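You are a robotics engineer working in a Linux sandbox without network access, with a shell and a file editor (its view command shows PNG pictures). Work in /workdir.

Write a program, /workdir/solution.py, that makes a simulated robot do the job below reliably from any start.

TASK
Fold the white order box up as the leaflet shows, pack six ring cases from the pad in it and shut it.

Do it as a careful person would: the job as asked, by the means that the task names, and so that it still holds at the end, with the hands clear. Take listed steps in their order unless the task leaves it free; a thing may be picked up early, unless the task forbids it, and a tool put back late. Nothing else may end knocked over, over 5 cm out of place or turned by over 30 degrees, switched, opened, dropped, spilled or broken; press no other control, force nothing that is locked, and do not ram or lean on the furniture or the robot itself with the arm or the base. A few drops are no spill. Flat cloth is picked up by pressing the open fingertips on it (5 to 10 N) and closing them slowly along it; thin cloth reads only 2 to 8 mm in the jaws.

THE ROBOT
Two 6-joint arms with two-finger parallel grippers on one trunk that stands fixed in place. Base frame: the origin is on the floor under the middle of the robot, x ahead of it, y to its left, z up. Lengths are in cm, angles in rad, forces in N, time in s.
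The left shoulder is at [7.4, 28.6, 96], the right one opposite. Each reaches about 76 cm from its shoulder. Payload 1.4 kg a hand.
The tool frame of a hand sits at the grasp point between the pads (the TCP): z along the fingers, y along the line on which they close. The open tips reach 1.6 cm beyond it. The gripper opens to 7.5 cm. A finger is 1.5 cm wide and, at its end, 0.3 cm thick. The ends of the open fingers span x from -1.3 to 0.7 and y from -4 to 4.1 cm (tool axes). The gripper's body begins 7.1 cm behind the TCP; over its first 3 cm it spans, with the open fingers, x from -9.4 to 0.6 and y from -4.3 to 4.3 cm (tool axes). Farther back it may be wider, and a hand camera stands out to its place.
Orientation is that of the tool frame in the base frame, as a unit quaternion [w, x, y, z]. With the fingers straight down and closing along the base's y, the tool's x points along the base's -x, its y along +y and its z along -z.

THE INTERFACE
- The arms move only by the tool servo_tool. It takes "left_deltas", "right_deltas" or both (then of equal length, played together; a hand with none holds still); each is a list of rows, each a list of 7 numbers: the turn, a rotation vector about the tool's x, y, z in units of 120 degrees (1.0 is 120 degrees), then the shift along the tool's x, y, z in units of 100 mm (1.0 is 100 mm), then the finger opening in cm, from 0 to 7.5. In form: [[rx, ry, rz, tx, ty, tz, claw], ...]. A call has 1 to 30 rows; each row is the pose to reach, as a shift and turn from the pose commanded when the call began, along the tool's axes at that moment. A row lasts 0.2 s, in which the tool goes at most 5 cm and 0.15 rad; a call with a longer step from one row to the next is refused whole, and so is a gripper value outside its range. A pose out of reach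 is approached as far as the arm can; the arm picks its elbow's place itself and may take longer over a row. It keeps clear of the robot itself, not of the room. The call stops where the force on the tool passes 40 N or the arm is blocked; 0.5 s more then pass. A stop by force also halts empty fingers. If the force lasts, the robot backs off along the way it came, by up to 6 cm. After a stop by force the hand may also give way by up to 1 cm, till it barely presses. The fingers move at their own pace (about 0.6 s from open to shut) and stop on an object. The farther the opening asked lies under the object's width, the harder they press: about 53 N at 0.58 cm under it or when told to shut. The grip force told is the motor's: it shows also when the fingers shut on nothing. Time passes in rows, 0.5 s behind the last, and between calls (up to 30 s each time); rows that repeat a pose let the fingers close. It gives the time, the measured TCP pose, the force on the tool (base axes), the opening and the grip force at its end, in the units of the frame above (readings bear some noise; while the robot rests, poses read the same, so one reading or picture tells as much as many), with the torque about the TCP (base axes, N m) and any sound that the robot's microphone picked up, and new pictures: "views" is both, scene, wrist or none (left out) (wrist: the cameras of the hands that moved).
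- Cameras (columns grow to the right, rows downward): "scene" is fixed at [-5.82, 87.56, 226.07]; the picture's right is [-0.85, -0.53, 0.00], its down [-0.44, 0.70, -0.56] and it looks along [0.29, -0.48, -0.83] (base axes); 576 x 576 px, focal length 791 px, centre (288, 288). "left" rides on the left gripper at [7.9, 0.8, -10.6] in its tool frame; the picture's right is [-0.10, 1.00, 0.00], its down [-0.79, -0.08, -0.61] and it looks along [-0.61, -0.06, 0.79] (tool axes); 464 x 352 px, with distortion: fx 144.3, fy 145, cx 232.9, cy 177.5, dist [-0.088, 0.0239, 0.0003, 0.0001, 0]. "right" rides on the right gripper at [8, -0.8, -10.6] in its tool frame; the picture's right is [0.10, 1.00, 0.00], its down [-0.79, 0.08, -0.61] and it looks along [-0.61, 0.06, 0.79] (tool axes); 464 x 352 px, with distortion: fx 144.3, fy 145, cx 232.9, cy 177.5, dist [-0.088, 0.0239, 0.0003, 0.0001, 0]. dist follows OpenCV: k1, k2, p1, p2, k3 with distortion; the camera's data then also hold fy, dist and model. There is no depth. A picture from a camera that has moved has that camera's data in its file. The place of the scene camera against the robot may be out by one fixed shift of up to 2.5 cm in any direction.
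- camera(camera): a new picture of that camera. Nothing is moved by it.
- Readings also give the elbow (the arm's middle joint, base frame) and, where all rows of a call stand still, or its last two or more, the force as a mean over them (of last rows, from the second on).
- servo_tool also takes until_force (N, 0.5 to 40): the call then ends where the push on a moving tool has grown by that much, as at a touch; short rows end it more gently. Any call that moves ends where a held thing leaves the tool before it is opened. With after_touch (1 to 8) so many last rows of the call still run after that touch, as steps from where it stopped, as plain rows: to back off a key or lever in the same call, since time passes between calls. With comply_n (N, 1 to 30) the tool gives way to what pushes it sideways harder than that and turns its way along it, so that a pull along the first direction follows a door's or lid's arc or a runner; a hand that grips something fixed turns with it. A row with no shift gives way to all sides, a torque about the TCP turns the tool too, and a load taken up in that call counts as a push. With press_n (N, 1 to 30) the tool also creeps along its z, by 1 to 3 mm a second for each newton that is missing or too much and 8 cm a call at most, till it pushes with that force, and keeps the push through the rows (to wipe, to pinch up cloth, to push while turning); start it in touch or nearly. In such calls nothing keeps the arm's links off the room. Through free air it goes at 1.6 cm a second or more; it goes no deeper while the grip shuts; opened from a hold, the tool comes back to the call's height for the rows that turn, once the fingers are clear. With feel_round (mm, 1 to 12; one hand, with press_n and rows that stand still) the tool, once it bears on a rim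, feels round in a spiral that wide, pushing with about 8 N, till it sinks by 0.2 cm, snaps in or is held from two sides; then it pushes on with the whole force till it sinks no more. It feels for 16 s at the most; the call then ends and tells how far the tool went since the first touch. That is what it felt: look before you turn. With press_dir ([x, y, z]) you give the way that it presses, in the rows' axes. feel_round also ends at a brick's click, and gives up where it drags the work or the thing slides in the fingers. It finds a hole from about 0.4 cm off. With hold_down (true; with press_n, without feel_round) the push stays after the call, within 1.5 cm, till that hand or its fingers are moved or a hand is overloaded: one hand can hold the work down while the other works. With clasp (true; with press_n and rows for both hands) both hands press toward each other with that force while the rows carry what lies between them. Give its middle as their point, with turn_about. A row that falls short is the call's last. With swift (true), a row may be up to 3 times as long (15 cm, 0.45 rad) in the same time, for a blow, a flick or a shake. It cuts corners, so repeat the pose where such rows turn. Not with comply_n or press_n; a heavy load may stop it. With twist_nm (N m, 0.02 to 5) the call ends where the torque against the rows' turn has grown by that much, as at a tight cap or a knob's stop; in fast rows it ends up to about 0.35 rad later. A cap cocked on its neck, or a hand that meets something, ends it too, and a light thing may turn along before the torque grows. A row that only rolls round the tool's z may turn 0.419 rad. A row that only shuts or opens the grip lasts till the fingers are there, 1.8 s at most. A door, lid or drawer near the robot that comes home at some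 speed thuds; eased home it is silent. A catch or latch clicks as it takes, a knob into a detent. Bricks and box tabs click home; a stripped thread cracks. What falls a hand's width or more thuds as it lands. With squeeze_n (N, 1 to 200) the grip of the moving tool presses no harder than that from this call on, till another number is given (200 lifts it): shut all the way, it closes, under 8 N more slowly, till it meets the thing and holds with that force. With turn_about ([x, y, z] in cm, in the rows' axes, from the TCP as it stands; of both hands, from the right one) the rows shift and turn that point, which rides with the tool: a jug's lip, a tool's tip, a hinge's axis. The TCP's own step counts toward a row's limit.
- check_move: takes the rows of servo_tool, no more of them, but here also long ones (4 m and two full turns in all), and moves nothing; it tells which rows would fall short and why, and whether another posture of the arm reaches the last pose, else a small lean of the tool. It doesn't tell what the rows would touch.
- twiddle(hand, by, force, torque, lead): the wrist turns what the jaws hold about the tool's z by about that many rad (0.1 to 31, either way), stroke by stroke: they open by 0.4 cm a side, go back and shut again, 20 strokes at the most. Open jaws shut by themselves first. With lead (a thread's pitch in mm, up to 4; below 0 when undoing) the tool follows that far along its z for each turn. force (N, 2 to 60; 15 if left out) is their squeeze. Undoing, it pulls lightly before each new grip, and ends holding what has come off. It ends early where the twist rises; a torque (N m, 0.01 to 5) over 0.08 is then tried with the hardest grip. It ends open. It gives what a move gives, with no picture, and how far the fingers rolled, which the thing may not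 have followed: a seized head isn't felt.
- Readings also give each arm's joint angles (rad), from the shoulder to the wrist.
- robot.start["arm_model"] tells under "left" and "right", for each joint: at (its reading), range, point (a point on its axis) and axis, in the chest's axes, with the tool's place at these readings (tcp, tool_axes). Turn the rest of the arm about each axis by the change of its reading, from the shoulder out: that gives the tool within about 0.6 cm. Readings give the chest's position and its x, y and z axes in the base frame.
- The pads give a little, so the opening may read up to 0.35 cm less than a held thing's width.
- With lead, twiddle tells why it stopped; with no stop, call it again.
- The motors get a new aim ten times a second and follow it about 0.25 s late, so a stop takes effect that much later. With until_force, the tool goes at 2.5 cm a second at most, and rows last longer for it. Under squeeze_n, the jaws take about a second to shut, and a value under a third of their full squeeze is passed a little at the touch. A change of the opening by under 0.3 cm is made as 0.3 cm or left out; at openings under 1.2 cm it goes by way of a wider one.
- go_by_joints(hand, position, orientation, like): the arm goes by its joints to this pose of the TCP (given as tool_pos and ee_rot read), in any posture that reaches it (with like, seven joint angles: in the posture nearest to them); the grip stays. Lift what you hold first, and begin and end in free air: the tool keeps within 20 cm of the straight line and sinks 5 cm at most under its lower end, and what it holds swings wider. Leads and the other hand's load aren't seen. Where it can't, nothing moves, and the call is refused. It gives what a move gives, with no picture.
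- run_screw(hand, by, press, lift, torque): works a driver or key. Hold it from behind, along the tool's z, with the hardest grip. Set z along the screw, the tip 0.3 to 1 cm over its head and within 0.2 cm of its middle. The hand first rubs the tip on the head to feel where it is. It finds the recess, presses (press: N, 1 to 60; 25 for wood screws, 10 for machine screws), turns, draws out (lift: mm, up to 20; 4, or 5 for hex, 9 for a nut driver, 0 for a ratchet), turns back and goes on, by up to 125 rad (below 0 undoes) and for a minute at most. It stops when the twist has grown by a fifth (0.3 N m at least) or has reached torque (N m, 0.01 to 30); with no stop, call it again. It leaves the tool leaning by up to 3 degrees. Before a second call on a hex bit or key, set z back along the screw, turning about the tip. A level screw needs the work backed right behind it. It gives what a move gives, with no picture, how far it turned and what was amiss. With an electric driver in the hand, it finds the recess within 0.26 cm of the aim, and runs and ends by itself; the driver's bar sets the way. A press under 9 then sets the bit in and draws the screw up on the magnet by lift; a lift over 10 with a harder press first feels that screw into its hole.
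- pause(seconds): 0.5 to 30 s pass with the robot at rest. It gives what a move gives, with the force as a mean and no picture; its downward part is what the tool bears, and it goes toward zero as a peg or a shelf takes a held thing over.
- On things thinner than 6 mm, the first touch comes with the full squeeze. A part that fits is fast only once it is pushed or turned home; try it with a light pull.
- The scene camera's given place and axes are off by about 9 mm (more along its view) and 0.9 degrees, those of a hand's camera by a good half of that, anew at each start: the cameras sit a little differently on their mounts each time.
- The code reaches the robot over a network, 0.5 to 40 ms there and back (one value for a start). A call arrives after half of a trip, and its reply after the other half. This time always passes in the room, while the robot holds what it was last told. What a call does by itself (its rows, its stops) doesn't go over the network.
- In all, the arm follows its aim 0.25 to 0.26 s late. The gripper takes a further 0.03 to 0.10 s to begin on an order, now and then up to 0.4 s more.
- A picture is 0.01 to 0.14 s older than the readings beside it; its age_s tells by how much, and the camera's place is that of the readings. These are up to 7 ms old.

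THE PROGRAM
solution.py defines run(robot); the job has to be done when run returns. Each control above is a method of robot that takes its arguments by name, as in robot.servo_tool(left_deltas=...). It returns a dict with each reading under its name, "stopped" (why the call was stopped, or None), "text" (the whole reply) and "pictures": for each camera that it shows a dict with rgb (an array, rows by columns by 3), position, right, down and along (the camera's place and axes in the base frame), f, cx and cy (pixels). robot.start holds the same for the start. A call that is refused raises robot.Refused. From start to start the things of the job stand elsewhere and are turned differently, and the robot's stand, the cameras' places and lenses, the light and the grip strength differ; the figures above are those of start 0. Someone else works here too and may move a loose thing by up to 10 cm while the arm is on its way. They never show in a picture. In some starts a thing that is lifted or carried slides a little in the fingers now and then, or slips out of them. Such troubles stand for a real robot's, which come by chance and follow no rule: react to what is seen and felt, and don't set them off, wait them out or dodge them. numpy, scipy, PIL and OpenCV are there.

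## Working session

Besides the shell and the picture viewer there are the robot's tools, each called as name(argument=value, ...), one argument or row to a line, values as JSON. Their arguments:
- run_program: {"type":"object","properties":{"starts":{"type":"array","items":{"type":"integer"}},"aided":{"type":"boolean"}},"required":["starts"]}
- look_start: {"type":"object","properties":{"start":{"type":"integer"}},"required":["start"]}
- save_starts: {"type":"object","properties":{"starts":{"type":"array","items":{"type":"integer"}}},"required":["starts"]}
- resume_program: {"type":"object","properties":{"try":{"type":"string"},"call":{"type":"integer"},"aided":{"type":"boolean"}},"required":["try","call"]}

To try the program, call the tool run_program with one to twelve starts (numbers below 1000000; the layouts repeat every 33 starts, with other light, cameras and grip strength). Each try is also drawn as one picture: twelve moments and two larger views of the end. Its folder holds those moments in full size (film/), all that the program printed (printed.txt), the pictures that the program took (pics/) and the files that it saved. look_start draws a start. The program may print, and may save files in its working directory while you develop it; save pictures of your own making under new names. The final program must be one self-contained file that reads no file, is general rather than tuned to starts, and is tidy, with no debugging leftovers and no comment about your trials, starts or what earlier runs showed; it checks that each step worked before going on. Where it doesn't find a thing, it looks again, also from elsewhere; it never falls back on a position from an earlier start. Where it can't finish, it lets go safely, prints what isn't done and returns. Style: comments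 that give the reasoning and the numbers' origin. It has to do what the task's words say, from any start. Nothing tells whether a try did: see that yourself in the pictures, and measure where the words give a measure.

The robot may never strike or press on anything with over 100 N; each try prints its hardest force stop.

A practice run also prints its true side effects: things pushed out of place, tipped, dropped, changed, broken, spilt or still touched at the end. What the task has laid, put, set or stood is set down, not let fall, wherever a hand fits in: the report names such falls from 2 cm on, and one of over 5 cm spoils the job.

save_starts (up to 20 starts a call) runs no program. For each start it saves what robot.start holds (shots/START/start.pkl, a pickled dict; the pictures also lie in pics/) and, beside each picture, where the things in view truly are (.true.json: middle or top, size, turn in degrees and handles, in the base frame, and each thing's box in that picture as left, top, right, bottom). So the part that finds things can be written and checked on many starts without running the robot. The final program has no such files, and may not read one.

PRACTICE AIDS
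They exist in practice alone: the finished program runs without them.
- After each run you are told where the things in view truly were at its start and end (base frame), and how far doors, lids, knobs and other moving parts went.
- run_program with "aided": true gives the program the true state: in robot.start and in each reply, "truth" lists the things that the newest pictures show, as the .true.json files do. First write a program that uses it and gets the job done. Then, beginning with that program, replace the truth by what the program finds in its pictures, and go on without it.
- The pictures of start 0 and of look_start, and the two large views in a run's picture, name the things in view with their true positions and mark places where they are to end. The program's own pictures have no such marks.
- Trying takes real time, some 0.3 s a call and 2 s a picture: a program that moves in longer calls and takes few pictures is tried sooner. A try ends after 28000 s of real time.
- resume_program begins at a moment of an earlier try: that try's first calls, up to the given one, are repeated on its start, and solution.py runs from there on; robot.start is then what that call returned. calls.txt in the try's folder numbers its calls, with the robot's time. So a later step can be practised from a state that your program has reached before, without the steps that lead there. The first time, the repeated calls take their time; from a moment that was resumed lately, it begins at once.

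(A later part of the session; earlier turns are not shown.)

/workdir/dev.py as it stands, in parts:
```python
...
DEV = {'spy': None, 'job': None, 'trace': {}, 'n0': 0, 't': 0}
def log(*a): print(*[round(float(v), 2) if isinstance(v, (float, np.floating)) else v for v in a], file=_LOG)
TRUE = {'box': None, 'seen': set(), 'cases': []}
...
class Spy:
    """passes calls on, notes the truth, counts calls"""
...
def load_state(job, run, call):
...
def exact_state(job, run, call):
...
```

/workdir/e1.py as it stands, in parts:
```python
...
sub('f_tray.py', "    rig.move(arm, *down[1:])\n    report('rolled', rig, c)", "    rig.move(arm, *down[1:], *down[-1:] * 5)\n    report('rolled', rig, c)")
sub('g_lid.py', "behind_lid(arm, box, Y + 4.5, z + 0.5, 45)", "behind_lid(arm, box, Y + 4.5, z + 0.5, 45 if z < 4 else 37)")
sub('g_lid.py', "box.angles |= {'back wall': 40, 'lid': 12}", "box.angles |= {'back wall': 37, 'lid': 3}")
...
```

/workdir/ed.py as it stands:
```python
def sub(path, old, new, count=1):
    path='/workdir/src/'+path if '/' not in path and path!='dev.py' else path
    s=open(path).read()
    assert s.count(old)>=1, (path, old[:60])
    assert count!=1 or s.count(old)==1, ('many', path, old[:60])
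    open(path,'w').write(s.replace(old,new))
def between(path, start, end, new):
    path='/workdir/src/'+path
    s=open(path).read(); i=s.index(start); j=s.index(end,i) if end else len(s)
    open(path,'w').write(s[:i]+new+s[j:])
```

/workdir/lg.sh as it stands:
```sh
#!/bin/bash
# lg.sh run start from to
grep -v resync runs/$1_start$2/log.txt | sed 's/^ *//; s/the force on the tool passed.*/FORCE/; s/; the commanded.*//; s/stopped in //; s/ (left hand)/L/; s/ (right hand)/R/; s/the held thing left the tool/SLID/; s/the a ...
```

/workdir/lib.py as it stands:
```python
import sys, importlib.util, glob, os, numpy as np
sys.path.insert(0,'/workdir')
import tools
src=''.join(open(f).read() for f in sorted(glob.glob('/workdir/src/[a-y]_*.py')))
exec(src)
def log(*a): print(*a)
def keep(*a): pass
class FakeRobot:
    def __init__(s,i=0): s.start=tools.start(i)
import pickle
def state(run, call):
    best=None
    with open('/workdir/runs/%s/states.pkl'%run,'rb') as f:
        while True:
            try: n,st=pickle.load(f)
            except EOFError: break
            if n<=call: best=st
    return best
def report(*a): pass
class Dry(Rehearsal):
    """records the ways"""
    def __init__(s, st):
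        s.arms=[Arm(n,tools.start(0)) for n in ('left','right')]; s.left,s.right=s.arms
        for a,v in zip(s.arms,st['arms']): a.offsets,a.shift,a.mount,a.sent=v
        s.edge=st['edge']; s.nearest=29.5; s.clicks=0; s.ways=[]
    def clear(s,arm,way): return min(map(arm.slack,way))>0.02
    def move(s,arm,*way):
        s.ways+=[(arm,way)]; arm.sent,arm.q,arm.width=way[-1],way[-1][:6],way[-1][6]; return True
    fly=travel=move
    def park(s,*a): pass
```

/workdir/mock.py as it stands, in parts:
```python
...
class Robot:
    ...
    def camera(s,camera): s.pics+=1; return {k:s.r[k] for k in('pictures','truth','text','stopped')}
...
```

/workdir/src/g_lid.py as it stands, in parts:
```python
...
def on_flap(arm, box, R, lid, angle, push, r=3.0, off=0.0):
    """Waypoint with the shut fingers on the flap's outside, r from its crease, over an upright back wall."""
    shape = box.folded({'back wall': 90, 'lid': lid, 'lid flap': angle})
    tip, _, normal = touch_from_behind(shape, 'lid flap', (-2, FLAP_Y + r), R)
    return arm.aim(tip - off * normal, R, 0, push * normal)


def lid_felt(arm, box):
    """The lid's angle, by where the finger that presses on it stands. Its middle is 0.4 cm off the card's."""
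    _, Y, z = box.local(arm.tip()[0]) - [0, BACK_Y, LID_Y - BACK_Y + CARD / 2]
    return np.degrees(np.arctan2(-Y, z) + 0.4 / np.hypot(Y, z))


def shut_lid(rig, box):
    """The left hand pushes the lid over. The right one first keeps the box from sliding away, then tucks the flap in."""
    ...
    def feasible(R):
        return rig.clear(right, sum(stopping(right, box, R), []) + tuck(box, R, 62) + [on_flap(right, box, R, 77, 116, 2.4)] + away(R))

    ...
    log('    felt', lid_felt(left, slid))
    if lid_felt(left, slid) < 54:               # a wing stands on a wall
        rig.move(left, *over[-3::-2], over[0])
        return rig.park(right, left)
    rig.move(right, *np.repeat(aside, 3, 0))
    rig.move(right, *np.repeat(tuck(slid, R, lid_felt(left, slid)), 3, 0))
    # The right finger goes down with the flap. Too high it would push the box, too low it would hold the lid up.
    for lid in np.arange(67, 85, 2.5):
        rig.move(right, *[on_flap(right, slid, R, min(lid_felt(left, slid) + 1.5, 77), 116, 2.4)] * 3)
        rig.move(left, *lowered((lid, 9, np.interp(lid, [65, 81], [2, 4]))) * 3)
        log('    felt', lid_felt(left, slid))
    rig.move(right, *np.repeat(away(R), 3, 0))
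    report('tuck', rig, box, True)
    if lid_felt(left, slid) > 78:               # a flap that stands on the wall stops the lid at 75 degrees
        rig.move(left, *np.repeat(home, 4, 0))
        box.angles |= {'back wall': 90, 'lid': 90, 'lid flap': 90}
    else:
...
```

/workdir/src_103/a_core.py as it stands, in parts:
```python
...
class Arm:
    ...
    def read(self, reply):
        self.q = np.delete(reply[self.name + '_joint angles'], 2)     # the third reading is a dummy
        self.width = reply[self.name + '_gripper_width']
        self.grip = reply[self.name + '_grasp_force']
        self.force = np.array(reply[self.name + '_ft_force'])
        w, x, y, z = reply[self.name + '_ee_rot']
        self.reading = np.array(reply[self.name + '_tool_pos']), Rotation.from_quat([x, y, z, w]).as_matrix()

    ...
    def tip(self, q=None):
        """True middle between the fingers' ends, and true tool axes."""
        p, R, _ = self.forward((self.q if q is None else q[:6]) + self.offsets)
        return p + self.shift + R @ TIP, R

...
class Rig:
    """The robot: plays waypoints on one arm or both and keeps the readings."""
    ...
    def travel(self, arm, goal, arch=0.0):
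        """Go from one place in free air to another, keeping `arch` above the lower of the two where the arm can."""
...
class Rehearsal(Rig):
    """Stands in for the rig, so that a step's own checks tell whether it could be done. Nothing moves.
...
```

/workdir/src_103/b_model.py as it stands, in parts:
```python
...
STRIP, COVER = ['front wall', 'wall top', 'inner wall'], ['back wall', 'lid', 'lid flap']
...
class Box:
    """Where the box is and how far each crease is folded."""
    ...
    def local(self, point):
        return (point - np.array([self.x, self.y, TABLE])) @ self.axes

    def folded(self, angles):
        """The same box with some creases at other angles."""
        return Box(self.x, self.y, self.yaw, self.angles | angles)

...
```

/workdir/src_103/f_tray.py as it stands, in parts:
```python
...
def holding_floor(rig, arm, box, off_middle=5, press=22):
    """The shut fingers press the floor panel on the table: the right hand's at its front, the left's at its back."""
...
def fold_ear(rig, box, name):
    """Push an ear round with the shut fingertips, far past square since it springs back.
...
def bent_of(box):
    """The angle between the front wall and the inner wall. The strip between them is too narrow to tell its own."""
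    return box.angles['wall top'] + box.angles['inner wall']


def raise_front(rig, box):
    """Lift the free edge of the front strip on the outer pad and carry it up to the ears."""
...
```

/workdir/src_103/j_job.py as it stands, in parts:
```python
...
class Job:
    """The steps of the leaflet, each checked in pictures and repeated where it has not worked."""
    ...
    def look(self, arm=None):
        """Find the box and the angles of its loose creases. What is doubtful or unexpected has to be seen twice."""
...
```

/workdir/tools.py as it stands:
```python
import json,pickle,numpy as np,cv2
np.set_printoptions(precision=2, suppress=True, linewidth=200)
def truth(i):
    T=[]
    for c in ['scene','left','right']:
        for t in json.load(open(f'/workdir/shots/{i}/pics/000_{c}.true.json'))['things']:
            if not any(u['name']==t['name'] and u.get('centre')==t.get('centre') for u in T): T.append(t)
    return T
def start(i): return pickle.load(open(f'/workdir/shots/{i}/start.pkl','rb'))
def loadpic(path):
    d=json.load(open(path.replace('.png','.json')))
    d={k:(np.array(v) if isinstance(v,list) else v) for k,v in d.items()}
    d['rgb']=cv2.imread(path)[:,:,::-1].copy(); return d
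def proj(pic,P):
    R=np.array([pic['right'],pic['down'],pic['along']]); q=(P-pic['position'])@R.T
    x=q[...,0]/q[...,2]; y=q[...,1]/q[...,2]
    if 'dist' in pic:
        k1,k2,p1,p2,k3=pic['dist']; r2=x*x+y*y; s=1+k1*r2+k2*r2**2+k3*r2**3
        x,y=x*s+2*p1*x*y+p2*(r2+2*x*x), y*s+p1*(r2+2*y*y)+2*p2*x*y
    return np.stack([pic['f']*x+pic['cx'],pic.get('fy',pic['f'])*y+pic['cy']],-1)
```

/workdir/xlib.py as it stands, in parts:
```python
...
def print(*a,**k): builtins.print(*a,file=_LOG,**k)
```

```bash
cd /workdir; cat runs/108_start151/log.txt | cut -c1-200
```

```text
#689/989s shut_lid
       r [-0.2 -9.  -0.1] w 0.0 g 37 f 13 l=0 lf=71 mv [-0.3 -0.2] 0
       l [0.1 0.7 9. ] w 0.0 g 41 f 3 bw=91 l=62 lf=71 mv [-0.  -0.7] -2
    felt 62.51
       r [ -0.2 -12.1   9.7] w 0.0 g 36 f 1 bw=91 l=62 lf=71 mv [-0.  -0.7] -2
       r [-1.9 -6.4  9.3] w 0.0 g 37 f 4 bw=91 l=62 lf=110 mv [-0.  -0.7] -2
       r [-1.8 -6.4  9.1] w 0.0 g 36 f 2 bw=90 l=63 lf=110 mv [-0.  -0.7] -2
       l [-0.   0.7  8.9] w 0.0 g 40 f 4 bw=90 l=64 lf=110 mv [-0.  -0.7] -2
    felt 63.56
       r [-2.  -6.4  9. ] w 0.0 g 36 f 2 bw=90 l=64 lf=110 mv [-0.  -0.7] -2
       l [-0.1  0.5  8.6] w 0.0 g 40 f 4 bw=90 l=67 lf=113 mv [-0.  -0.7] -2
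    felt 66.02
       r [-1.9 -6.4  8.4] w 0.0 g 36 f 2 bw=88 l=69 lf=111 mv [-0.  -0.7] -2
       l [-0.   0.4  8.3] w 0.0 g 40 f 5 bw=87 l=72 lf=111 mv [-0.  -0.7] -2
    felt 68.62
       r [-1.9 -6.4  7.8] w 0.0 g 37 f 2 bw=86 l=75 lf=107 mv [-0.  -0.6] -2
       l [-0.   0.2  7.8] w 0.0 g 40 f 5 bw=86 l=78 lf=107 mv [-0.  -0.6] -2
    felt 71.87
       r [-1.9 -6.5  7. ] w 0.0 g 37 f 2 bw=86 l=79 lf=98 mv [ 0.1 -0.2] -2
       l [-0.3  0.   7. ] w 0.0 g 41 f 2 bw=87 l=84 lf=92 mv [0.1 0.1] -3
    felt 77.99
       r [-1.8 -6.5  6.2] w 0.0 g 36 f 2 bw=87 l=84 lf=92 mv [0.1 0.2] -3
       l [-0.3 -0.1  6.6] w 0.0 g 40 f 3 bw=87 l=86 lf=91 mv [0.1 0.2] -3
    felt 80.81
       r [-1.8 -6.4  6.2] w 0.0 g 36 f 1 bw=87 l=86 lf=91 mv [0.1 0.2] -3
       l [-0.3 -0.1  6.2] w 0.0 g 40 f 3 bw=87 l=88 lf=90 mv [0.1 0.3] -3
    felt 83.71
       r [-1.6 -6.3  6.3] w 0.0 g 37 f 1 bw=87 l=88 lf=90 mv [0.1 0.3] -3
       l [-0.4 -0.2  5.9] w 0.0 g 40 f 3 bw=88 l=90 lf=89 mv [0.1 0.3] -3
    felt 86.19
       r [  0.2 -12.9   9.8] w 0.0 g 36 f 0 bw=88 l=90 lf=89 mv [0.1 0.3] -3
    tuck [-0.4 -0.2  5.9] bw=88 l=90 lf=89 llw=89 rlw=90 mv [0.  0.3]
       l [-0.3 -0.2  5.1] w 0.0 g 40 f 8 bw=89 l=93 lf=87 mv [0.1 0.3] -3
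```

```bash
cd /workdir && python3 - <<'E'
from ed import *
sub('g_lid.py',"min(lid_felt(left, slid) + 1.5, 77)","min(lid_felt(left, slid) + 3.5, 79)")
sub('g_lid.py',"[on_flap(right, box, R, 77, 116, 2.4)]","[on_flap(right, box, R, 79, 116, 2.4)]")
E
cat > exp48.py <<'E'


def run(robot):
    job = Job(Rig(Spy(robot))); rig = job.rig
    if robot.start['t'] > 900:
        exact_state(job, '103_start151', 689)
        shut_lid(rig, job.box)
        job.loose = COVER; job.seen = False; job.look(job.right)
    else:
        load_state(job, '103_start159', 327); DEV['n0'] = 319
        job.box = job.box.folded({}); box = job.box; arm = job.right
        take = rig.take
        def noisy(reply):
            take(reply)
            if DEV.get('noisy'): log('q', np.degrees(arm.q).round(), 'tip', box.local(arm.tip()[0]).round(1), 'F', arm.force.round(), reply['t'], '|', ' '.join(l for l in reply['text'].split('\n') if ':' not in l[:25] or 'stop' in l)[:300])
            return reply
        rig.take = noisy
        with holding_floor(rig, rig.left, box):
            DEV['noisy'] = 1
            dry = Rehearsal(rig, 0); ways = []
            dry.move = dry.travel = lambda a, *w: ways.append(w) or True
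            fold_ear(dry, box.folded({}), 'right front ear')
            rig.travel(arm, ways[0][0]); log('first', np.degrees(ways[0][0][:6]).round())
            for i in range(0, 8, 2):
                rig.move(arm, *ways[1][i:i + 2]); log('sent', np.degrees(arm.sent[:6]).round(), TRUE['box'].angles['right side'], TRUE['box'].angles['right front ear'])
                if i in (2, 4): robot.camera(camera='scene'); robot.camera(camera='right')
            DEV['noisy'] = 0
E
./mk.sh exp48.py
```

```text
(no output)
```

resume_program(
  try="runs/103_start159",
  call=319,
  aided=true,
)

```text
start 159: the program ran to its end; ended at 458 s after 21 calls; force stops 0; side effects: none; picture: runs/109_start159/film.png
truly, at the start (base frame, cm): white order box middle [48.9, 23.2, 75.1], turned -17.0 degrees; ring case middle [51.5, -18.9, 76.9], turned 52.0 degrees; white order box inside top [49.0, 23.4, 75.3], turned -17.0 degrees; ring case middle [63.1, -18.9, 76.9], turned 43.0 degrees; ring case middle [56.9, -13.1, 76.9], turned 48.0 degrees; ring case middle [45.3, -13.1, 76.9], turned 44.0 degrees; ring case middle [57.6, -24.8, 76.9], turned 50.0 degrees; ring case middle [50.7, -7.3, 76.9], turned 51.0 degrees; white order box left front ear middle [33.7, 16.8, 75.1], turned to -0.0 degrees (shut 90.0, open 0.0); white order box inner wall middle [44.1, 7.8, 75.1], turned to 0.0 degrees (shut 90.0, open 0.0); white order box wall top middle [44.9, 10.4, 75.1], turned to 0.0 degrees (shut 90.0, open 0.0); white order box front wall middle [45.7, 13.1, 75.1], turned to -0.0 degrees (shut 90.0, open 0.0); white order box left side middle [36.9, 27.0, 75.1], turned to 0.0 degrees (shut 90.0, open 0.0); locating pin middle [43.0, -63.5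, 76.6], turned -90.0 degrees; locating pin middle [43.0, -67.5, 76.6], turned -90.0 degrees; spacer middle [47.2, -64.5, 76.7], turned -90.0 degrees
truly, at the end (base frame, cm): white order box middle [41.7, 21.2, 75.2], turned 0.0 degrees; ring case middle [51.5, -18.9, 76.9], turned 52.0 degrees; white order box inside top [41.7, 21.4, 75.3], turned 0.0 degrees; ring case middle [63.1, -18.9, 76.9], turned 43.0 degrees; ring case middle [56.9, -13.1, 76.9], turned 48.0 degrees; ring case middle [45.3, -13.1, 76.9], turned 44.0 degrees; ring case middle [57.6, -24.8, 76.9], turned 50.0 degrees; ring case middle [50.5, -7.6, 76.9], turned 51.0 degrees; white order box right front ear middle [51.3, 10.5, 77.6], turned to 10.9 degrees (shut 90.0, open 0.0); white order box left back ear middle [34.0, 28.7, 77.9], turned to 96.2 degrees (shut 90.0, open 0.0); white order box wall top middle [41.6, 7.8, 75.2], turned to -0.1 degrees (shut 90.0, open 0.0); white order box right back ear middle [49.2, 28.7, 77.7], turned to 95.3 degrees (shut 90.0, open 0.0); white order box front wall middle [41.6, 10.6, 75.2], turned to -0.0 degrees (shut 90.0, open 0.0); white order box inner wall middle [41.6, 5.2, 75.9], turned to 19.3 degrees (shut 90.0, open 0.0); white order box back wall middle [41.7, 31.8, 75.1], turned to 0.0 degrees (shut 90.0, open 0.0); white order box right side middle [51.9, 21.1, 77.6], turned to 87.6 degrees (shut 90.0, open 0.0)
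truly, parts that move: white order box left front ear turns from 90 (shut) to 0 (open) degrees: -0 at the start, -0 to 93.3 on the way, 93.2 at the end; white order box inner wall turns from 90 (shut) to 0 (open) degrees: 0 at the start, 0 to 19.3 on the way, 19.3 at the end; white order box wall top turns from 90 (shut) to 0 (open) degrees: 0 at the start, -0.3 to 0 on the way, -0.1 at the end; white order box front wall turns from 90 (shut) to 0 (open) degrees: -0 at the start, -0 to 0.1 on the way, -0 at the end; white order box left side turns from 90 (shut) to 0 (open) degrees: 0 at the start, 0 to 83.8 on the way, 83.8 at the end; white order box left back ear turns from 90 (shut) to 0 (open) degrees: 96.3 at the start, 96.2 to 96.3 on the way, 96.2 at the end; white order box back wall turns from 90 (shut) to 0 (open) degrees: -0 at the start, -0 to 0.3 on the way, 0 at the end; white order box right back ear turns from 90 (shut) to 0 (open) degrees: 95.5 at the start, 95.3 to 95.5 on the way, 95.3 at the end
```

```bash
cd /workdir; cat runs/109_start159/log.txt | cut -c1-400; ls runs/109_start159/pics | tail -8
```

```text
   resync left [0. 0. 0. 0. 0. 0.] 439.6
   resync right [ 0. -0.  0. -0.  0.  0.] 441.1
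q [33. 74. 31. 37. 87. 92.] tip [16.6 -8.4 10. ] F [ 1.  1. -0.] 450.1 | right joints allow a turn about the tool's z of: [0.349, -0.175] stops so far: 2 stopped in row 16 (right hand): the arm was blocked; the commanded pose is now the measured one
   STOP stopped in row 16 (right hand): the arm was blocked; the commanded pose is now the measured one
q [33. 76. 28. 39. 87. 92.] tip [16.5 -8.5  8.9] F [ 4.  2. -1.] 451.0 | left joints allow a turn about the tool's z of: [2.094, -2.094] stops so far: 2
q [33. 76. 28. 39. 87. 92.] tip [16.8 -8.3  9.8] F [5. 2. 1.] 451.7 | stops so far: 2
   resync right [-0.    0.02 -0.03  0.01 -0.   -0.  ] 451.7
first [33. 75. 30. 38. 87. 92.]
q [33. 84. 32. 24. 87. 92.] tip [17.7 -8.   1.9] F [-4. -2.  3.] 452.9 | right joints allow a turn about the tool's z of: [0.349, -0.175] stops so far: 2
sent [33. 85. 34. 24. 87. 92.] 67.4 -10.7
q [32. 77. 44. 12. 86. 92.] tip [18.4 -7.7  5.5] F [6. 5. 2.] 453.8 | right joints allow a turn about the tool's z of: [0.349, -0.698] stops so far: 2
sent [32. 79. 46. 18. 86. 91.] 75.5 -3.2
q [32. 68. 57.  2. 83. 92.] tip [17.6 -7.6  9.7] F [2. 3. 7.] 454.7 | right joints allow a turn about the tool's z of: [0.349, -3.665] stops so far: 2
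sent [31. 72. 59. 12. 85. 91.] 92.1 7.5
q [32. 63. 73. -1. 85. 93.] tip [ 14.1 -10.4   5.4] F [3. 2. 3.] 455.7 | right joints allow a turn about the tool's z of: [0.349, -3.665] stops so far: 2
sent [32. 64. 73.  6. 86. 91.] 92.1 26.4
   resync left [ 0.    0.01  0.   -0.    0.01  0.  ] 458.1
375_scene.json
375_scene.png
376_right.json
376_right.png
378_scene.json
378_scene.png
379_right.json
379_right.png
```

```bash
cd /workdir && python3 - <<'E'
import cv2,numpy as np
a=cv2.imread('runs/109_start159/pics/378_scene.png'); b=cv2.imread('runs/109_start159/pics/379_right.png'); c=cv2.imread('runs/109_start159/pics/376_right.png')
a=cv2.resize(a[130:390,130:400],None,fx=2.7,fy=2.7,interpolation=cv2.INTER_CUBIC)
r=np.vstack([c,b]); r=cv2.resize(r,(int(r.shape[1]*a.shape[0]/r.shape[0]),a.shape[0]))
cv2.imwrite('tmp/a.png',np.hstack([a,r]))
E
```

```text
(no output)
```

View /workdir/tmp/a.png

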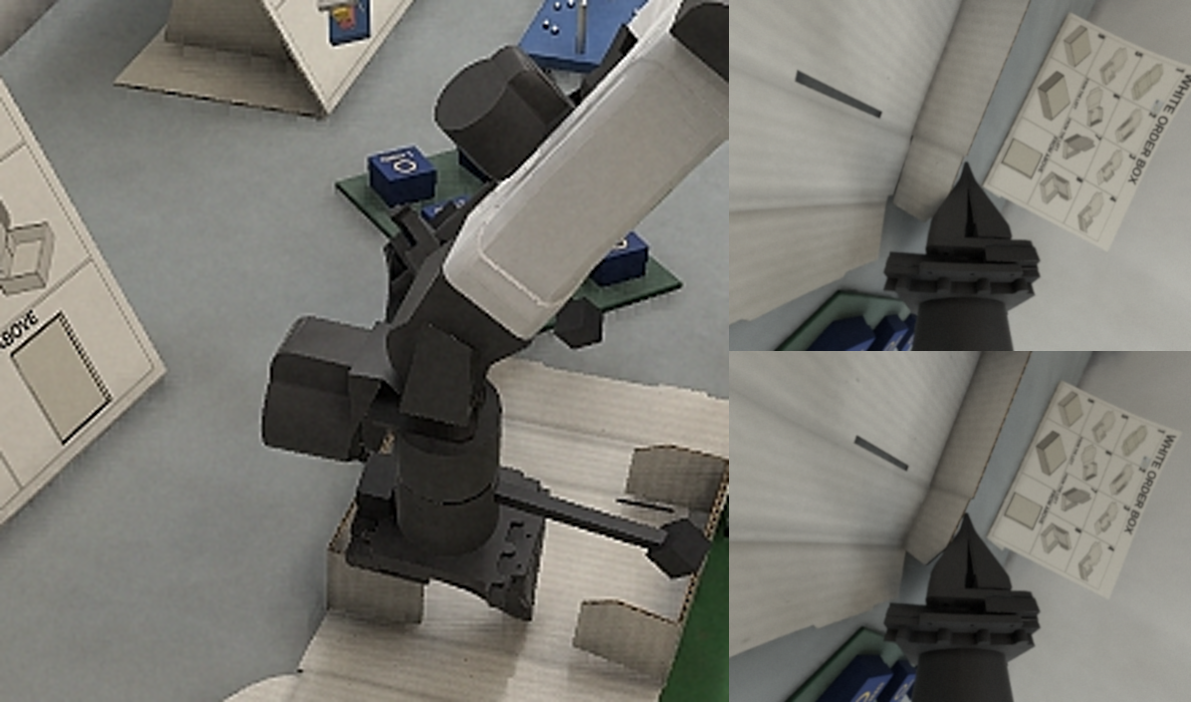

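```bash
cd /workdir && cat > t92.py <<'E'
exec(open('/workdir/lib.py').read())
np.set_printoptions(precision=1,suppress=True,linewidth=200)
_f=front_way; last=[]
def front_way(*a):
    c,w=_f(*a); last[:]=[c.along,c.slant,round(min(map(c.arm.slack,w)),2),round(np.degrees(min(x[2] for x in w)))]; return c,w
for d in sorted(glob.glob('runs/098_*')+glob.glob('runs/103_*')):
    run=os.path.basename(d); n=0
    L=open(d+'/log.txt').read().split('\n')
    for i,l in enumerate(L):
        m=re.match(r'#(\d+)/\d+s raise_front',l)
        if not m: continue
        n+=1
        if n>3: break
        st=state(run,int(m[1])); rig=Dry(st); box=Box(*st['box']); a0=dict(box.angles)
        try: raise_front(rig,box)
        except OutOfReach: continue
        nxt=next((x for x in L[i+1:i+8] if ' see ' in x or ' BAD ' in x),'')
        r=re.search(r'fw=.*',nxt)
        print(run[:3],run[9:],'%.1f %.1f %3.0f'%(box.x,box.y,box.yaw),last,'fw %.0f bent %.0f ->'%(a0['front wall'],bent_of(Box(0,0,0,a0))),r and r[0][:32], 'STOP'*('STOP' in L[i+1]), round(np.degrees(rig.right.offsets[3])))
E
python3 t92.py
```

```text
098 109 42.9 23.1  -1 [-3, 0, np.float64(0.2), 37] fw 2 bent 15 -> fw=47 wt=2 iw=19  -2
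098 113 41.7 29.1  -0 [-3, 5, np.float64(0.13), 33] fw 2 bent 15 -> fw=45 wt=5(1) iw=19  2
098 116 45.2 15.3   3 [0, 0, np.float64(0.44), 51] fw 3 bent 12 -> fw=47 wt=2 iw=18  4
098 66 44.0 15.8   1 [0, 0, np.float64(0.48), 53] fw 3 bent 15 -> fw=47 wt=2 iw=13(19)  1
098 67 42.5 23.1   1 [0, 0, np.float64(0.03), 27] fw 3 bent 12 -> fw=46? wt=2 iw=20  0
098 69 41.5 14.6  -0 [0, 0, np.float64(0.78), 70] fw 3 bent 13 -> fw=47 wt=1 iw=19  0
098 77 41.5 14.8  10 [0, 0, np.float64(0.42), 50] fw 2 bent 17 -> fw=46 wt=4 iw=16(21)  0
098 80 40.9 28.7   9 [-3, 10, np.float64(0.25), 40] fw 2 bent 13 -> fw=46? wt=-6(1) iw=30(18)  3
098 87 40.4 13.6  -0 [0, 0, np.float64(0.85), 77] fw 3 bent 32 -> fw=9 wt=-11(-0) iw=64(37)  1
098 87 40.3 13.6  -0 [0, 0, np.float64(0.85), 77] fw 7 bent 33 -> fw=11 wt=13(-0) iw=17(37)  1
098 87 40.3 13.5  -0 [0, 0, np.float64(0.85), 77] fw 10 bent 33 -> fw=12 wt=-11(-0) iw=60(37)  1
098 91 43.5 14.5   1 [0, 0, np.float64(0.62), 61] fw 2 bent 15 -> fw=46? wt=2 iw=21  0
098 95 43.6 26.9   1 [-3, 5, np.float64(0.19), 37] fw 2 bent 13 -> fw=47 wt=3 iw=16  2
098 98 43.2 28.5  -0 [-3, 10, np.float64(0.25), 40] fw 0 bent 17 -> fw=46 wt=3 iw=21  1
103 134 41.9 19.9  -1 [0, 0, np.float64(0.58), 59] fw 2 bent 15 -> fw=45 wt=3 iw=19  3
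103 137 41.5 22.7  -2 [-3, 0, np.float64(0.38), 47] fw 1 bent 18 -> fw=45 wt=-2(1) iw=27(22)  -6
103 146 41.9 30.3  -2 [-3, 10, np.float64(0.23), 39] fw 3 bent 15 -> fw=46 wt=4 iw=21  2
103 147 41.3 25.6  -1 [0, 0, np.float64(0.13), 34] fw 0 bent 25 -> fw=46 wt=3 iw=23  5
103 151 42.1 20.8  -2 [0, 0, np.float64(0.49), 54] fw 2 bent 16 -> fw=45 wt=4(1) iw=21  0
103 153 42.2 14.1   2 [0, 0, np.float64(0.7), 66] fw 4 bent 13 -> fw=46 wt=-1 iw=24(21)  1
103 154 43.7 18.5  -4 [0, 0, np.float64(0.61), 61] fw 1 bent 17 -> fw=45 wt=3 iw=20  3
103 156 41.6 20.7  15 [-3, 0, np.float64(0.16), 35] fw 2 bent 19 -> fw=45 wt=-0 iw=21  1
103 159 42.6 22.4  -5 [-3, 0, np.float64(0.22), 40] fw -0 bent 16 -> fw=29 wt=7(-1) iw=8(17)  -7
103 159 42.5 22.6  -5 [-3, 0, np.float64(0.23), 40] fw 31 bent 13 -> fw=24 wt=3(-1) iw=17(22)  -7
103 159 42.6 22.9  -5 [-3, 0, np.float64(0.19), 38] fw 24 bent 19 -> fw=25 wt=2(-1) iw=18(22)  -7
103 162 43.5 13.5  -7 [0, 0, np.float64(0.86), 75] fw 2 bent 18 -> fw=45 wt=5(1) iw=16(22)  0
103 163 40.8 16.7   9 [0, 0, np.float64(0.31), 44] fw 3 bent 15 -> fw=46 wt=-1(1) iw=24  -2
103 164 43.6 28.3  -3 [-3, 10, np.float64(0.28), 42] fw 0 bent 20 -> fw=45 wt=4(1) iw=22  1
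```

```bash
cd /workdir && grep -v resync runs/103_start156/log.txt | awk '/DONE packing/{f=1} f' | sed 's/^ *//' | cut -c1-140 | tail -n +8; cat src/c_wfind.py data.py
```

```text
#765/1082s BAD 0.36/1054 at 35.2 9.9 -8 err 0.3 0.2 -0.1 bw=44? l=44 lf=59(56)
#765/1082s BAD 0.35/1055 at 35.2 9.9 -8 err 0.3 0.2 -0.1 bw=44? l=44 lf=59(56)
#775/1114s shut_lid
tuck [-0.7 -0.6  6.2] bw=90 l=86 lf=39 llw=90 rlw=88 mv [-0.3  1.4]
#806/1167s BAD 0.35/600 at 33.6 12.7 -11 err 0.3 0.6 0.2 bw=54? l=50(53) lf=38(35)
#806/1167s BAD 0.36/600 at 33.6 12.7 -11 err 0.3 0.6 0.2 bw=54? l=50(53) lf=38(35)
#815/1182s BAD 0.32/614 at 33.6 12.2 -11 err 0.3 0.1 0.3 bw=10? l=62(53) lf=86(35)
#815/1182s BAD 0.32/559 at 33.7 12.2 -11 err 0.4 0.1 0.0 bw=52? l=52 lf=38(35)
#815/1182s BAD 0.31/1156 at 33.7 12.6 -11 err 0.4 0.5 0.1 bw=53? l=51 lf=36
#815/1182s see 0.43/1151 at 33.7 12.6 -11 err 0.4 0.5 0.0 bw=56? l=48(53) lf=40(35)
#826/1222s shut_lid
tuck [-0.7 -0.7  6. ] bw=90 l=86 lf=31 llw=90 rlw=88 mv [-0.2  1.6]
#856/1275s BAD 0.36/425 at 32.3 16.1 -13 err 0.5 1.2 0.3 bw=79? l=109(52) lf=48(34)
#856/1275s BAD 0.36/422 at 32.3 16.1 -13 err 0.5 1.2 0.3 bw=79? l=109(52) lf=48(34)
#865/1292s BAD 0.36/538 at 32.1 15.0 -13 err 0.3 0.1 -0.3 bw=48? l=52 lf=35
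#865/1292s BAD 0.32/531 at 32.1 15.0 -13 err 0.3 0.1 -0.3 bw=48? l=52 lf=35
#865/1292s BAD 0.37/1133 at 32.2 15.2 -13 err 0.4 0.3 -0.1 bw=52? l=50 lf=37(34)
#865/1292s BAD 0.38/14 at 4.2 11.7 12 err -27.6 -3.2 24.8 bw=98? l=87(52) lf=90(34)
DONE shutting the lid #874/1321s


# ---------------------------------------------------------------------------------- finding things

CELL = 0.5
GRID = np.dstack(np.meshgrid(np.arange(5, 85, CELL), np.arange(-55, 75, CELL), indexing='ij'))
CASE, CASE_HEIGHT, PAD = 4.0, 2.6, 0.6          # a ring case's width and height, and the pad's thickness


def from_above(view, image, height=0.0):
    """An image that belongs to a view, laid out on GRID at a height over the table, and which cells it shows."""
    points = np.dstack([GRID, np.full(GRID.shape[:2], TABLE + height)])
    uv, sight = view.project(points), points - view.p
    shows = ((uv > 1).all(2) & (uv < np.array(image.shape[1::-1]) - 2).all(2) &
             (sight @ view.R[:, 2] > 0.4 * np.linalg.norm(sight, axis=2)))
    return sample(image, uv), shows


def find_blank(view, near=None):
    """The flat blank, which is lighter than what is round it, and the share of its rim that the picture shows."""
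    grey, shows = from_above(view, cv2.GaussianBlur(view.rgb.mean(2, dtype=np.float32), (0, 0), 0.7), CARD)
    fall = -np.dstack(np.gradient(cv2.GaussianBlur(np.log(grey + 10), (0, 0), 1.3))) * shows[..., None]
    fall = (fall / np.hypot(np.linalg.norm(fall, axis=2, keepdims=True), 0.02)).astype(np.float32)
    half, fits = int(35 / CELL), []
    for yaw in near.yaw + np.arange(-10, 11, 2.5) if near else np.arange(-90, 270, 2.5):
        i, j = (np.round(RIM @ yawed(yaw).T / CELL).astype(int)[:, :2] + half).T
        rim = np.zeros((2 * half + 1, 2 * half + 1, 2), np.float32)
        np.add.at(rim, (i, j), (RIM_NORMALS @ yawed(yaw).T)[:, :2] / len(RIM))
        score = sum(cv2.filter2D(fall[..., k], -1, rim[..., k], borderType=cv2.BORDER_CONSTANT) for k in (0, 1))
        if near:
            score[np.linalg.norm(GRID - [near.x, near.y], axis=2) > 9] = 0
        fits += [(Box(*GRID.reshape(-1, 2)[score.argmax()], yaw), score.max())]
    return max(fits, key=lambda fit: fit[1])


def tints(view):
    """How green (floor, pad) and how blue (ring cases) each pixel is, from 0 to 1, free of the camera's colour cast."""
    rgb = cv2.GaussianBlur(view.rgb.astype(np.float32), (0, 0), 0.6)
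    light = rgb.min(2)
    white = np.median(rgb[light >= np.percentile(light, 75)], 0)          # table and card
    red, green, blue = np.moveaxis(np.log(rgb / white + 0.06), 2, 0)
    return np.clip((green - red - 0.1) / 0.15, 0, 1), np.clip((blue - green - 0.1) / 0.25, 0, 1)


def table_edge(views):
    """The x of the table's near edge, which runs along y: the green floor shows on the robot's side of it."""
    maps = [from_above(view, tints(view)[0]) for view in views]
    count = np.sum([shows for _, shows in maps], (0, 2))
    green = np.sum([green * shows for green, shows in maps], (0, 2)) / np.maximum(count, 1)
    xs = GRID[:, 0, 0]
    steps = (green[:-2] - green[2:]) * (count[:-2] > 100) * (xs[:-2] < 40)
    return xs[steps.argmax() + 1] if steps.max() > 0.1 else xs[np.argmax(count > 100)]


def find_pad(views, edge):
    """The outline of the pad, which is the largest green patch on the table; None if there is none."""
    maps = [from_above(view, green * (1 - blue), PAD) for view in views for green, blue in [tints(view)]]
    green = sum(green * shows for green, shows in maps) / np.maximum(1, sum(shows for _, shows in maps))
    green = cv2.morphologyEx(((green > 0.5) & (GRID[..., 0] > edge + 3)).astype(np.uint8), cv2.MORPH_OPEN, np.ones((2, 2)))
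    _, labels = cv2.connectedComponents(cv2.dilate(green, np.ones((5, 5))))
    sizes = np.bincount(labels[green > 0], minlength=1)
    if sizes.max() * CELL ** 2 > 80:
        return cv2.boxPoints(cv2.minAreaRect(GRID[(labels == sizes.argmax()) & (green > 0)].astype(np.float32)))


def case_rim(view, centre, yaw, grown):
    """Pixels round the outline of a ring case that is larger by `grown` on each side, from those of its centre."""
    corners = np.array([*product((-1, 1), repeat=3)]) * (np.array([CASE, CASE, CASE_HEIGHT]) / 2 + grown)
    hull = cv2.convexHull((view.project(centre + corners @ yawed(yaw).T) - view.project(centre)).astype(np.float32))[:, 0]
    ring = np.r_[hull, hull[:1]]
    way = np.r_[0, np.cumsum(np.linalg.norm(np.diff(ring, axis=0), axis=1))]
    return np.column_stack([np.interp(np.linspace(0, way[-1], 60), way, side) for side in ring.T])


def fit_case(view, blue, centre):
    """Centre and yaw of the ring case near `centre`, and how well it is blue within its outline and not outside."""
    yaw = 0.0
    for reach, swing, margin in ((1.5, 45, 0.5), (0.4, 12, 0.25), (0.12, 4, 0.2)):
        centres = centre + [(x, y, 0) for x, y in product(np.linspace(-reach, reach, 9), repeat=2)]
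        uv, yaws = view.project(centres)[:, None], yaw + np.linspace(-swing, swing, 9)
        scores = np.array([(sample(blue, uv + case_rim(view, centre, a, -margin)) -
                            sample(blue, uv + case_rim(view, centre, a, margin))).mean(1) for a in yaws])
        i, j = np.unravel_index(scores.argmax(), scores.shape)
        centre, yaw = centres[j], yaws[i]
    return centre, yaw, scores.max()


def find_cases(view, height=PAD):
    """Centre, yaw and score of each ring case in view, taking them to stand at this height over the table."""
    blue = cv2.morphologyEx(tints(view)[1], cv2.MORPH_CLOSE, np.ones((3, 3)))     # they carry a white print
    plan, shows = from_above(view, blue, height + CASE_HEIGHT / 2)
    filled, cases = cv2.blur(plan * shows, (9, 9)), []
    while filled.max() > 0.5:
        spot = GRID.reshape(-1, 2)[filled.argmax()]
        centre, yaw, score = fit_case(view, blue, np.r_[spot, TABLE + height + CASE_HEIGHT / 2])
        filled[np.linalg.norm(GRID - spot, axis=2) < 3.5] = 0
        if score > 0.4 and all(np.linalg.norm(centre - other) > 3.5 for other, *_ in cases):
            cases.append((centre, yaw, score))
    return cases
# offline access to the pictures with truth
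exec(open('/workdir/lib.py').read())
import pickle
def load_run(run):
    D=pickle.load(open(f'/workdir/runs/{run}/data.pkl','rb')); st=int(run.split('start')[1])
    rig=Rig(FakeRobot(st))
    fs=[f'/workdir/runs/{run}/state.pkl']+sorted(glob.glob(f'/workdir/runs/*_start{st}/state.pkl'))[::-1]
    if st==11: fs=['/workdir/runs/064_start11/state.pkl']
    f=next(f for f in fs if os.path.exists(f))
    for a,v in zip(rig.arms,pickle.load(open(f,'rb'))[1]): a.offsets,a.shift,a.mount=v
    out=[]
    for tag,name,reply,pic,angles,pose in D:
        arm=rig.left if name=='left' else rig.right
        arm.read(reply); v=View(pic,arm); v.width=arm.width
        seen={t['name'][16:] for t in reply.get('truth',[])}
        out.append((tag,v,Box(*pose,angles),seen))
    return out
def draw(v,box,scale=2,colour=(255,0,0)):
    im=cv2.resize(v.rgb,None,fx=scale,fy=scale,interpolation=cv2.INTER_CUBIC)
    if box is not None:
      for n,(R,t) in box.panel_poses().items():
        o=PANELS[n][3]; P=np.concatenate([np.linspace(a,b,8) for a,b in zip(o,np.roll(o,-1,0))])
        P=np.c_[P,np.full(len(P),CARD/2)]@R.T+t
        ok=((P-v.p)@v.R)[:,2]>1
        for u in (v.project(P[ok])+0.5)*scale: cv2.circle(im,(int(u[0]),int(u[1])),1,colour,-1)
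    return im
def sheet(ims,cols,fn='/workdir/tmp/a.png'):
    ims=list(ims); ims+=[np.zeros_like(ims[0])]*(-len(ims)%cols)
    cv2.imwrite(fn,np.vstack([np.hstack(ims[i:i+cols]) for i in range(0,len(ims),cols)])[:,:,::-1])
def draw_fit(c,box,scale=3,crop=None):
    v=c.view; im=cv2.resize(v.rgb,None,fx=scale,fy=scale,interpolation=cv2.INTER_CUBIC)
    P,_,l,w,_=c.expected(box,PANELS); uv=v.project(P); e=c.at(uv,l)
    for u,ee,ll in zip((uv+0.5)*scale,e,l):
        col=(0,200,0) if ee>0.2 else (255,0,0) if ee<-0.05 else (0,0,255)
        cv2.circle(im,(int(u[0]),int(u[1])),2,col,-1)
    if crop: im=im[crop[1]*scale:crop[3]*scale,crop[0]*scale:crop[2]*scale]
    return im
def load_kept(run):
    """[(tag, views, est box, true box, seen, cases)], rig"""
    st=int(run.split('start')[1]); rig=Rig(FakeRobot(st%33)); out=[]
    with open(f'/workdir/runs/{run}/kept.pkl','rb') as f:
        while True:
            try: tag,vs,est,true,seen,cases=pickle.load(f)[:6]
            except EOFError: break
            views=[]
            for data,R,p,nudge,name in vs:
                v=View(data); v.R,v.p,v.nudge=R,p,nudge; v.arm=name and getattr(rig,name); views.append(v)
            out.append((tag,views,est and Box(*est),true and Box(*true),seen,cases))
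    return out,rig
```

```bash
cd /workdir && ./lg.sh 103 163 1 400 150 | grep -n -B12 -A3 SETBACK | cut -c1-150
```

```text
10-place 41.34 15.23 35.21 -> 41.0 16.13 8
11-#124/131s carry
12-#137/152s BAD 0.07/337 at 36.3 21.2 17 err -4.9 5.7 -18.4 ls=103(-0) rs=10(20) iw=23?
13-#137/152s BAD 0.07/338 at 36.3 21.2 17 err -4.9 5.7 -18.4 ls=103(-0) rs=10(20) iw=23?
14-#147/161s see 0.73/313 at 41.5 15.5 35 err 0.3 -0.0 0.1 ls=1 rs=22 iw=4(0)
15-#156/168s BAD 0.07/264 at 37.7 20.9 13 err -3.5 5.4 -22.1 ls=81(-0) rs=20? iw=15?
16-#156/168s BAD 0.07/265 at 37.7 20.9 13 err -3.5 5.4 -22.1 ls=81(-0) rs=20? iw=15?
17-#164/175s BAD 0.08/300 at 38.5 20.4 25 err -2.7 4.9 -9.7 ls=2 rs=4(20) iw=56(0)
18-#164/175s BAD 0.08/301 at 38.5 20.4 25 err -2.7 4.9 -9.7 ls=2 rs=4(20) iw=56(0)
19-#172/182s see 0.72/277 at 41.4 15.3 35 err 0.2 -0.2 0.4 ls=0 rs=22? iw=3(0)
20-#180/188s BAD 0.11/304 at 41.4 18.1 22 err 0.2 2.6 -13.1 ls=-7(-0) rs=0(20) iw=20(0)
21-#180/188s BAD 0.11/304 at 41.4 18.1 22 err 0.2 2.6 -13.1 ls=-7(-0) rs=0(20) iw=20(0)
22:SETBACK the box is not to be seen None
23-#193/202s see 0.73/333 at 41.5 15.5 35 err 0.3 -0.0 0.4 ls=1 rs=22 iw=4? lfe=1? lbe=19(1)
24-#202/210s see 0.72/389 at 41.3 15.5 35 err 0.1 0.0 0.3 ls=-0 rs=22 iw=3? lfe=1? lbe=-2(1)
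25-#202/210s see 0.72/724 at 41.4 15.5 35 err 0.2 -0.0 0.3 ls=0 rs=22 iw=4? lfe=1? lbe=18(1)
--
87-place 45.47 11.24 15.96 -> 45.53 10.76 16.04
88-#593/747s carry
89-#606/768s see 0.65/565 at 45.4 11.0 16 err 0.2 0.0 0.1 lbe=96 rbe=91 llw=5(0) rlw=-0? lf=1?
90-place 45.39 11.0 16.13 -> 45.61 11.0 15.87
91-#619/771s carry
92-#632/793s see 0.65/553 at 46.8 11.5 16 err 0.2 -0.0 0.4 lbe=96 rbe=91 llw=4(0) rlw=-0? lf=1?
93-place 46.82 11.45 16.41 -> 45.5 11 16
94-#645/796s carry
95-#658/817s see 0.65/562 at 45.6 11.1 16 err 0.2 0.0 -0.0 lbe=96 rbe=91 llw=5(0) rlw=-0? lf=1?
96-place 45.58 11.11 16.0 -> 45.42 10.89 16.0
97-#671/820s carry
98-#685/842s see 0.62/528 at 45.7 11.1 16 err 0.2 -0.0 0.2 lbe=96 rbe=92 llw=4(0) rlw=0? lf=-0
99:SETBACK the box could not be put in a place to work at #665/820sleft hand would fall short: row 13, 14 (row 13: the arm would meet the robot's body
100-place 45.69 11.06 16.19 -> 45.31 10.94 15.81
101-#706/854s see 0.64/560 at 45.6 10.9 16 err 0.1 -0.2 -0.3 lbe=96 rbe=91? llw=4? rlw=-0? lf=1?
102-#706/854s carry
```

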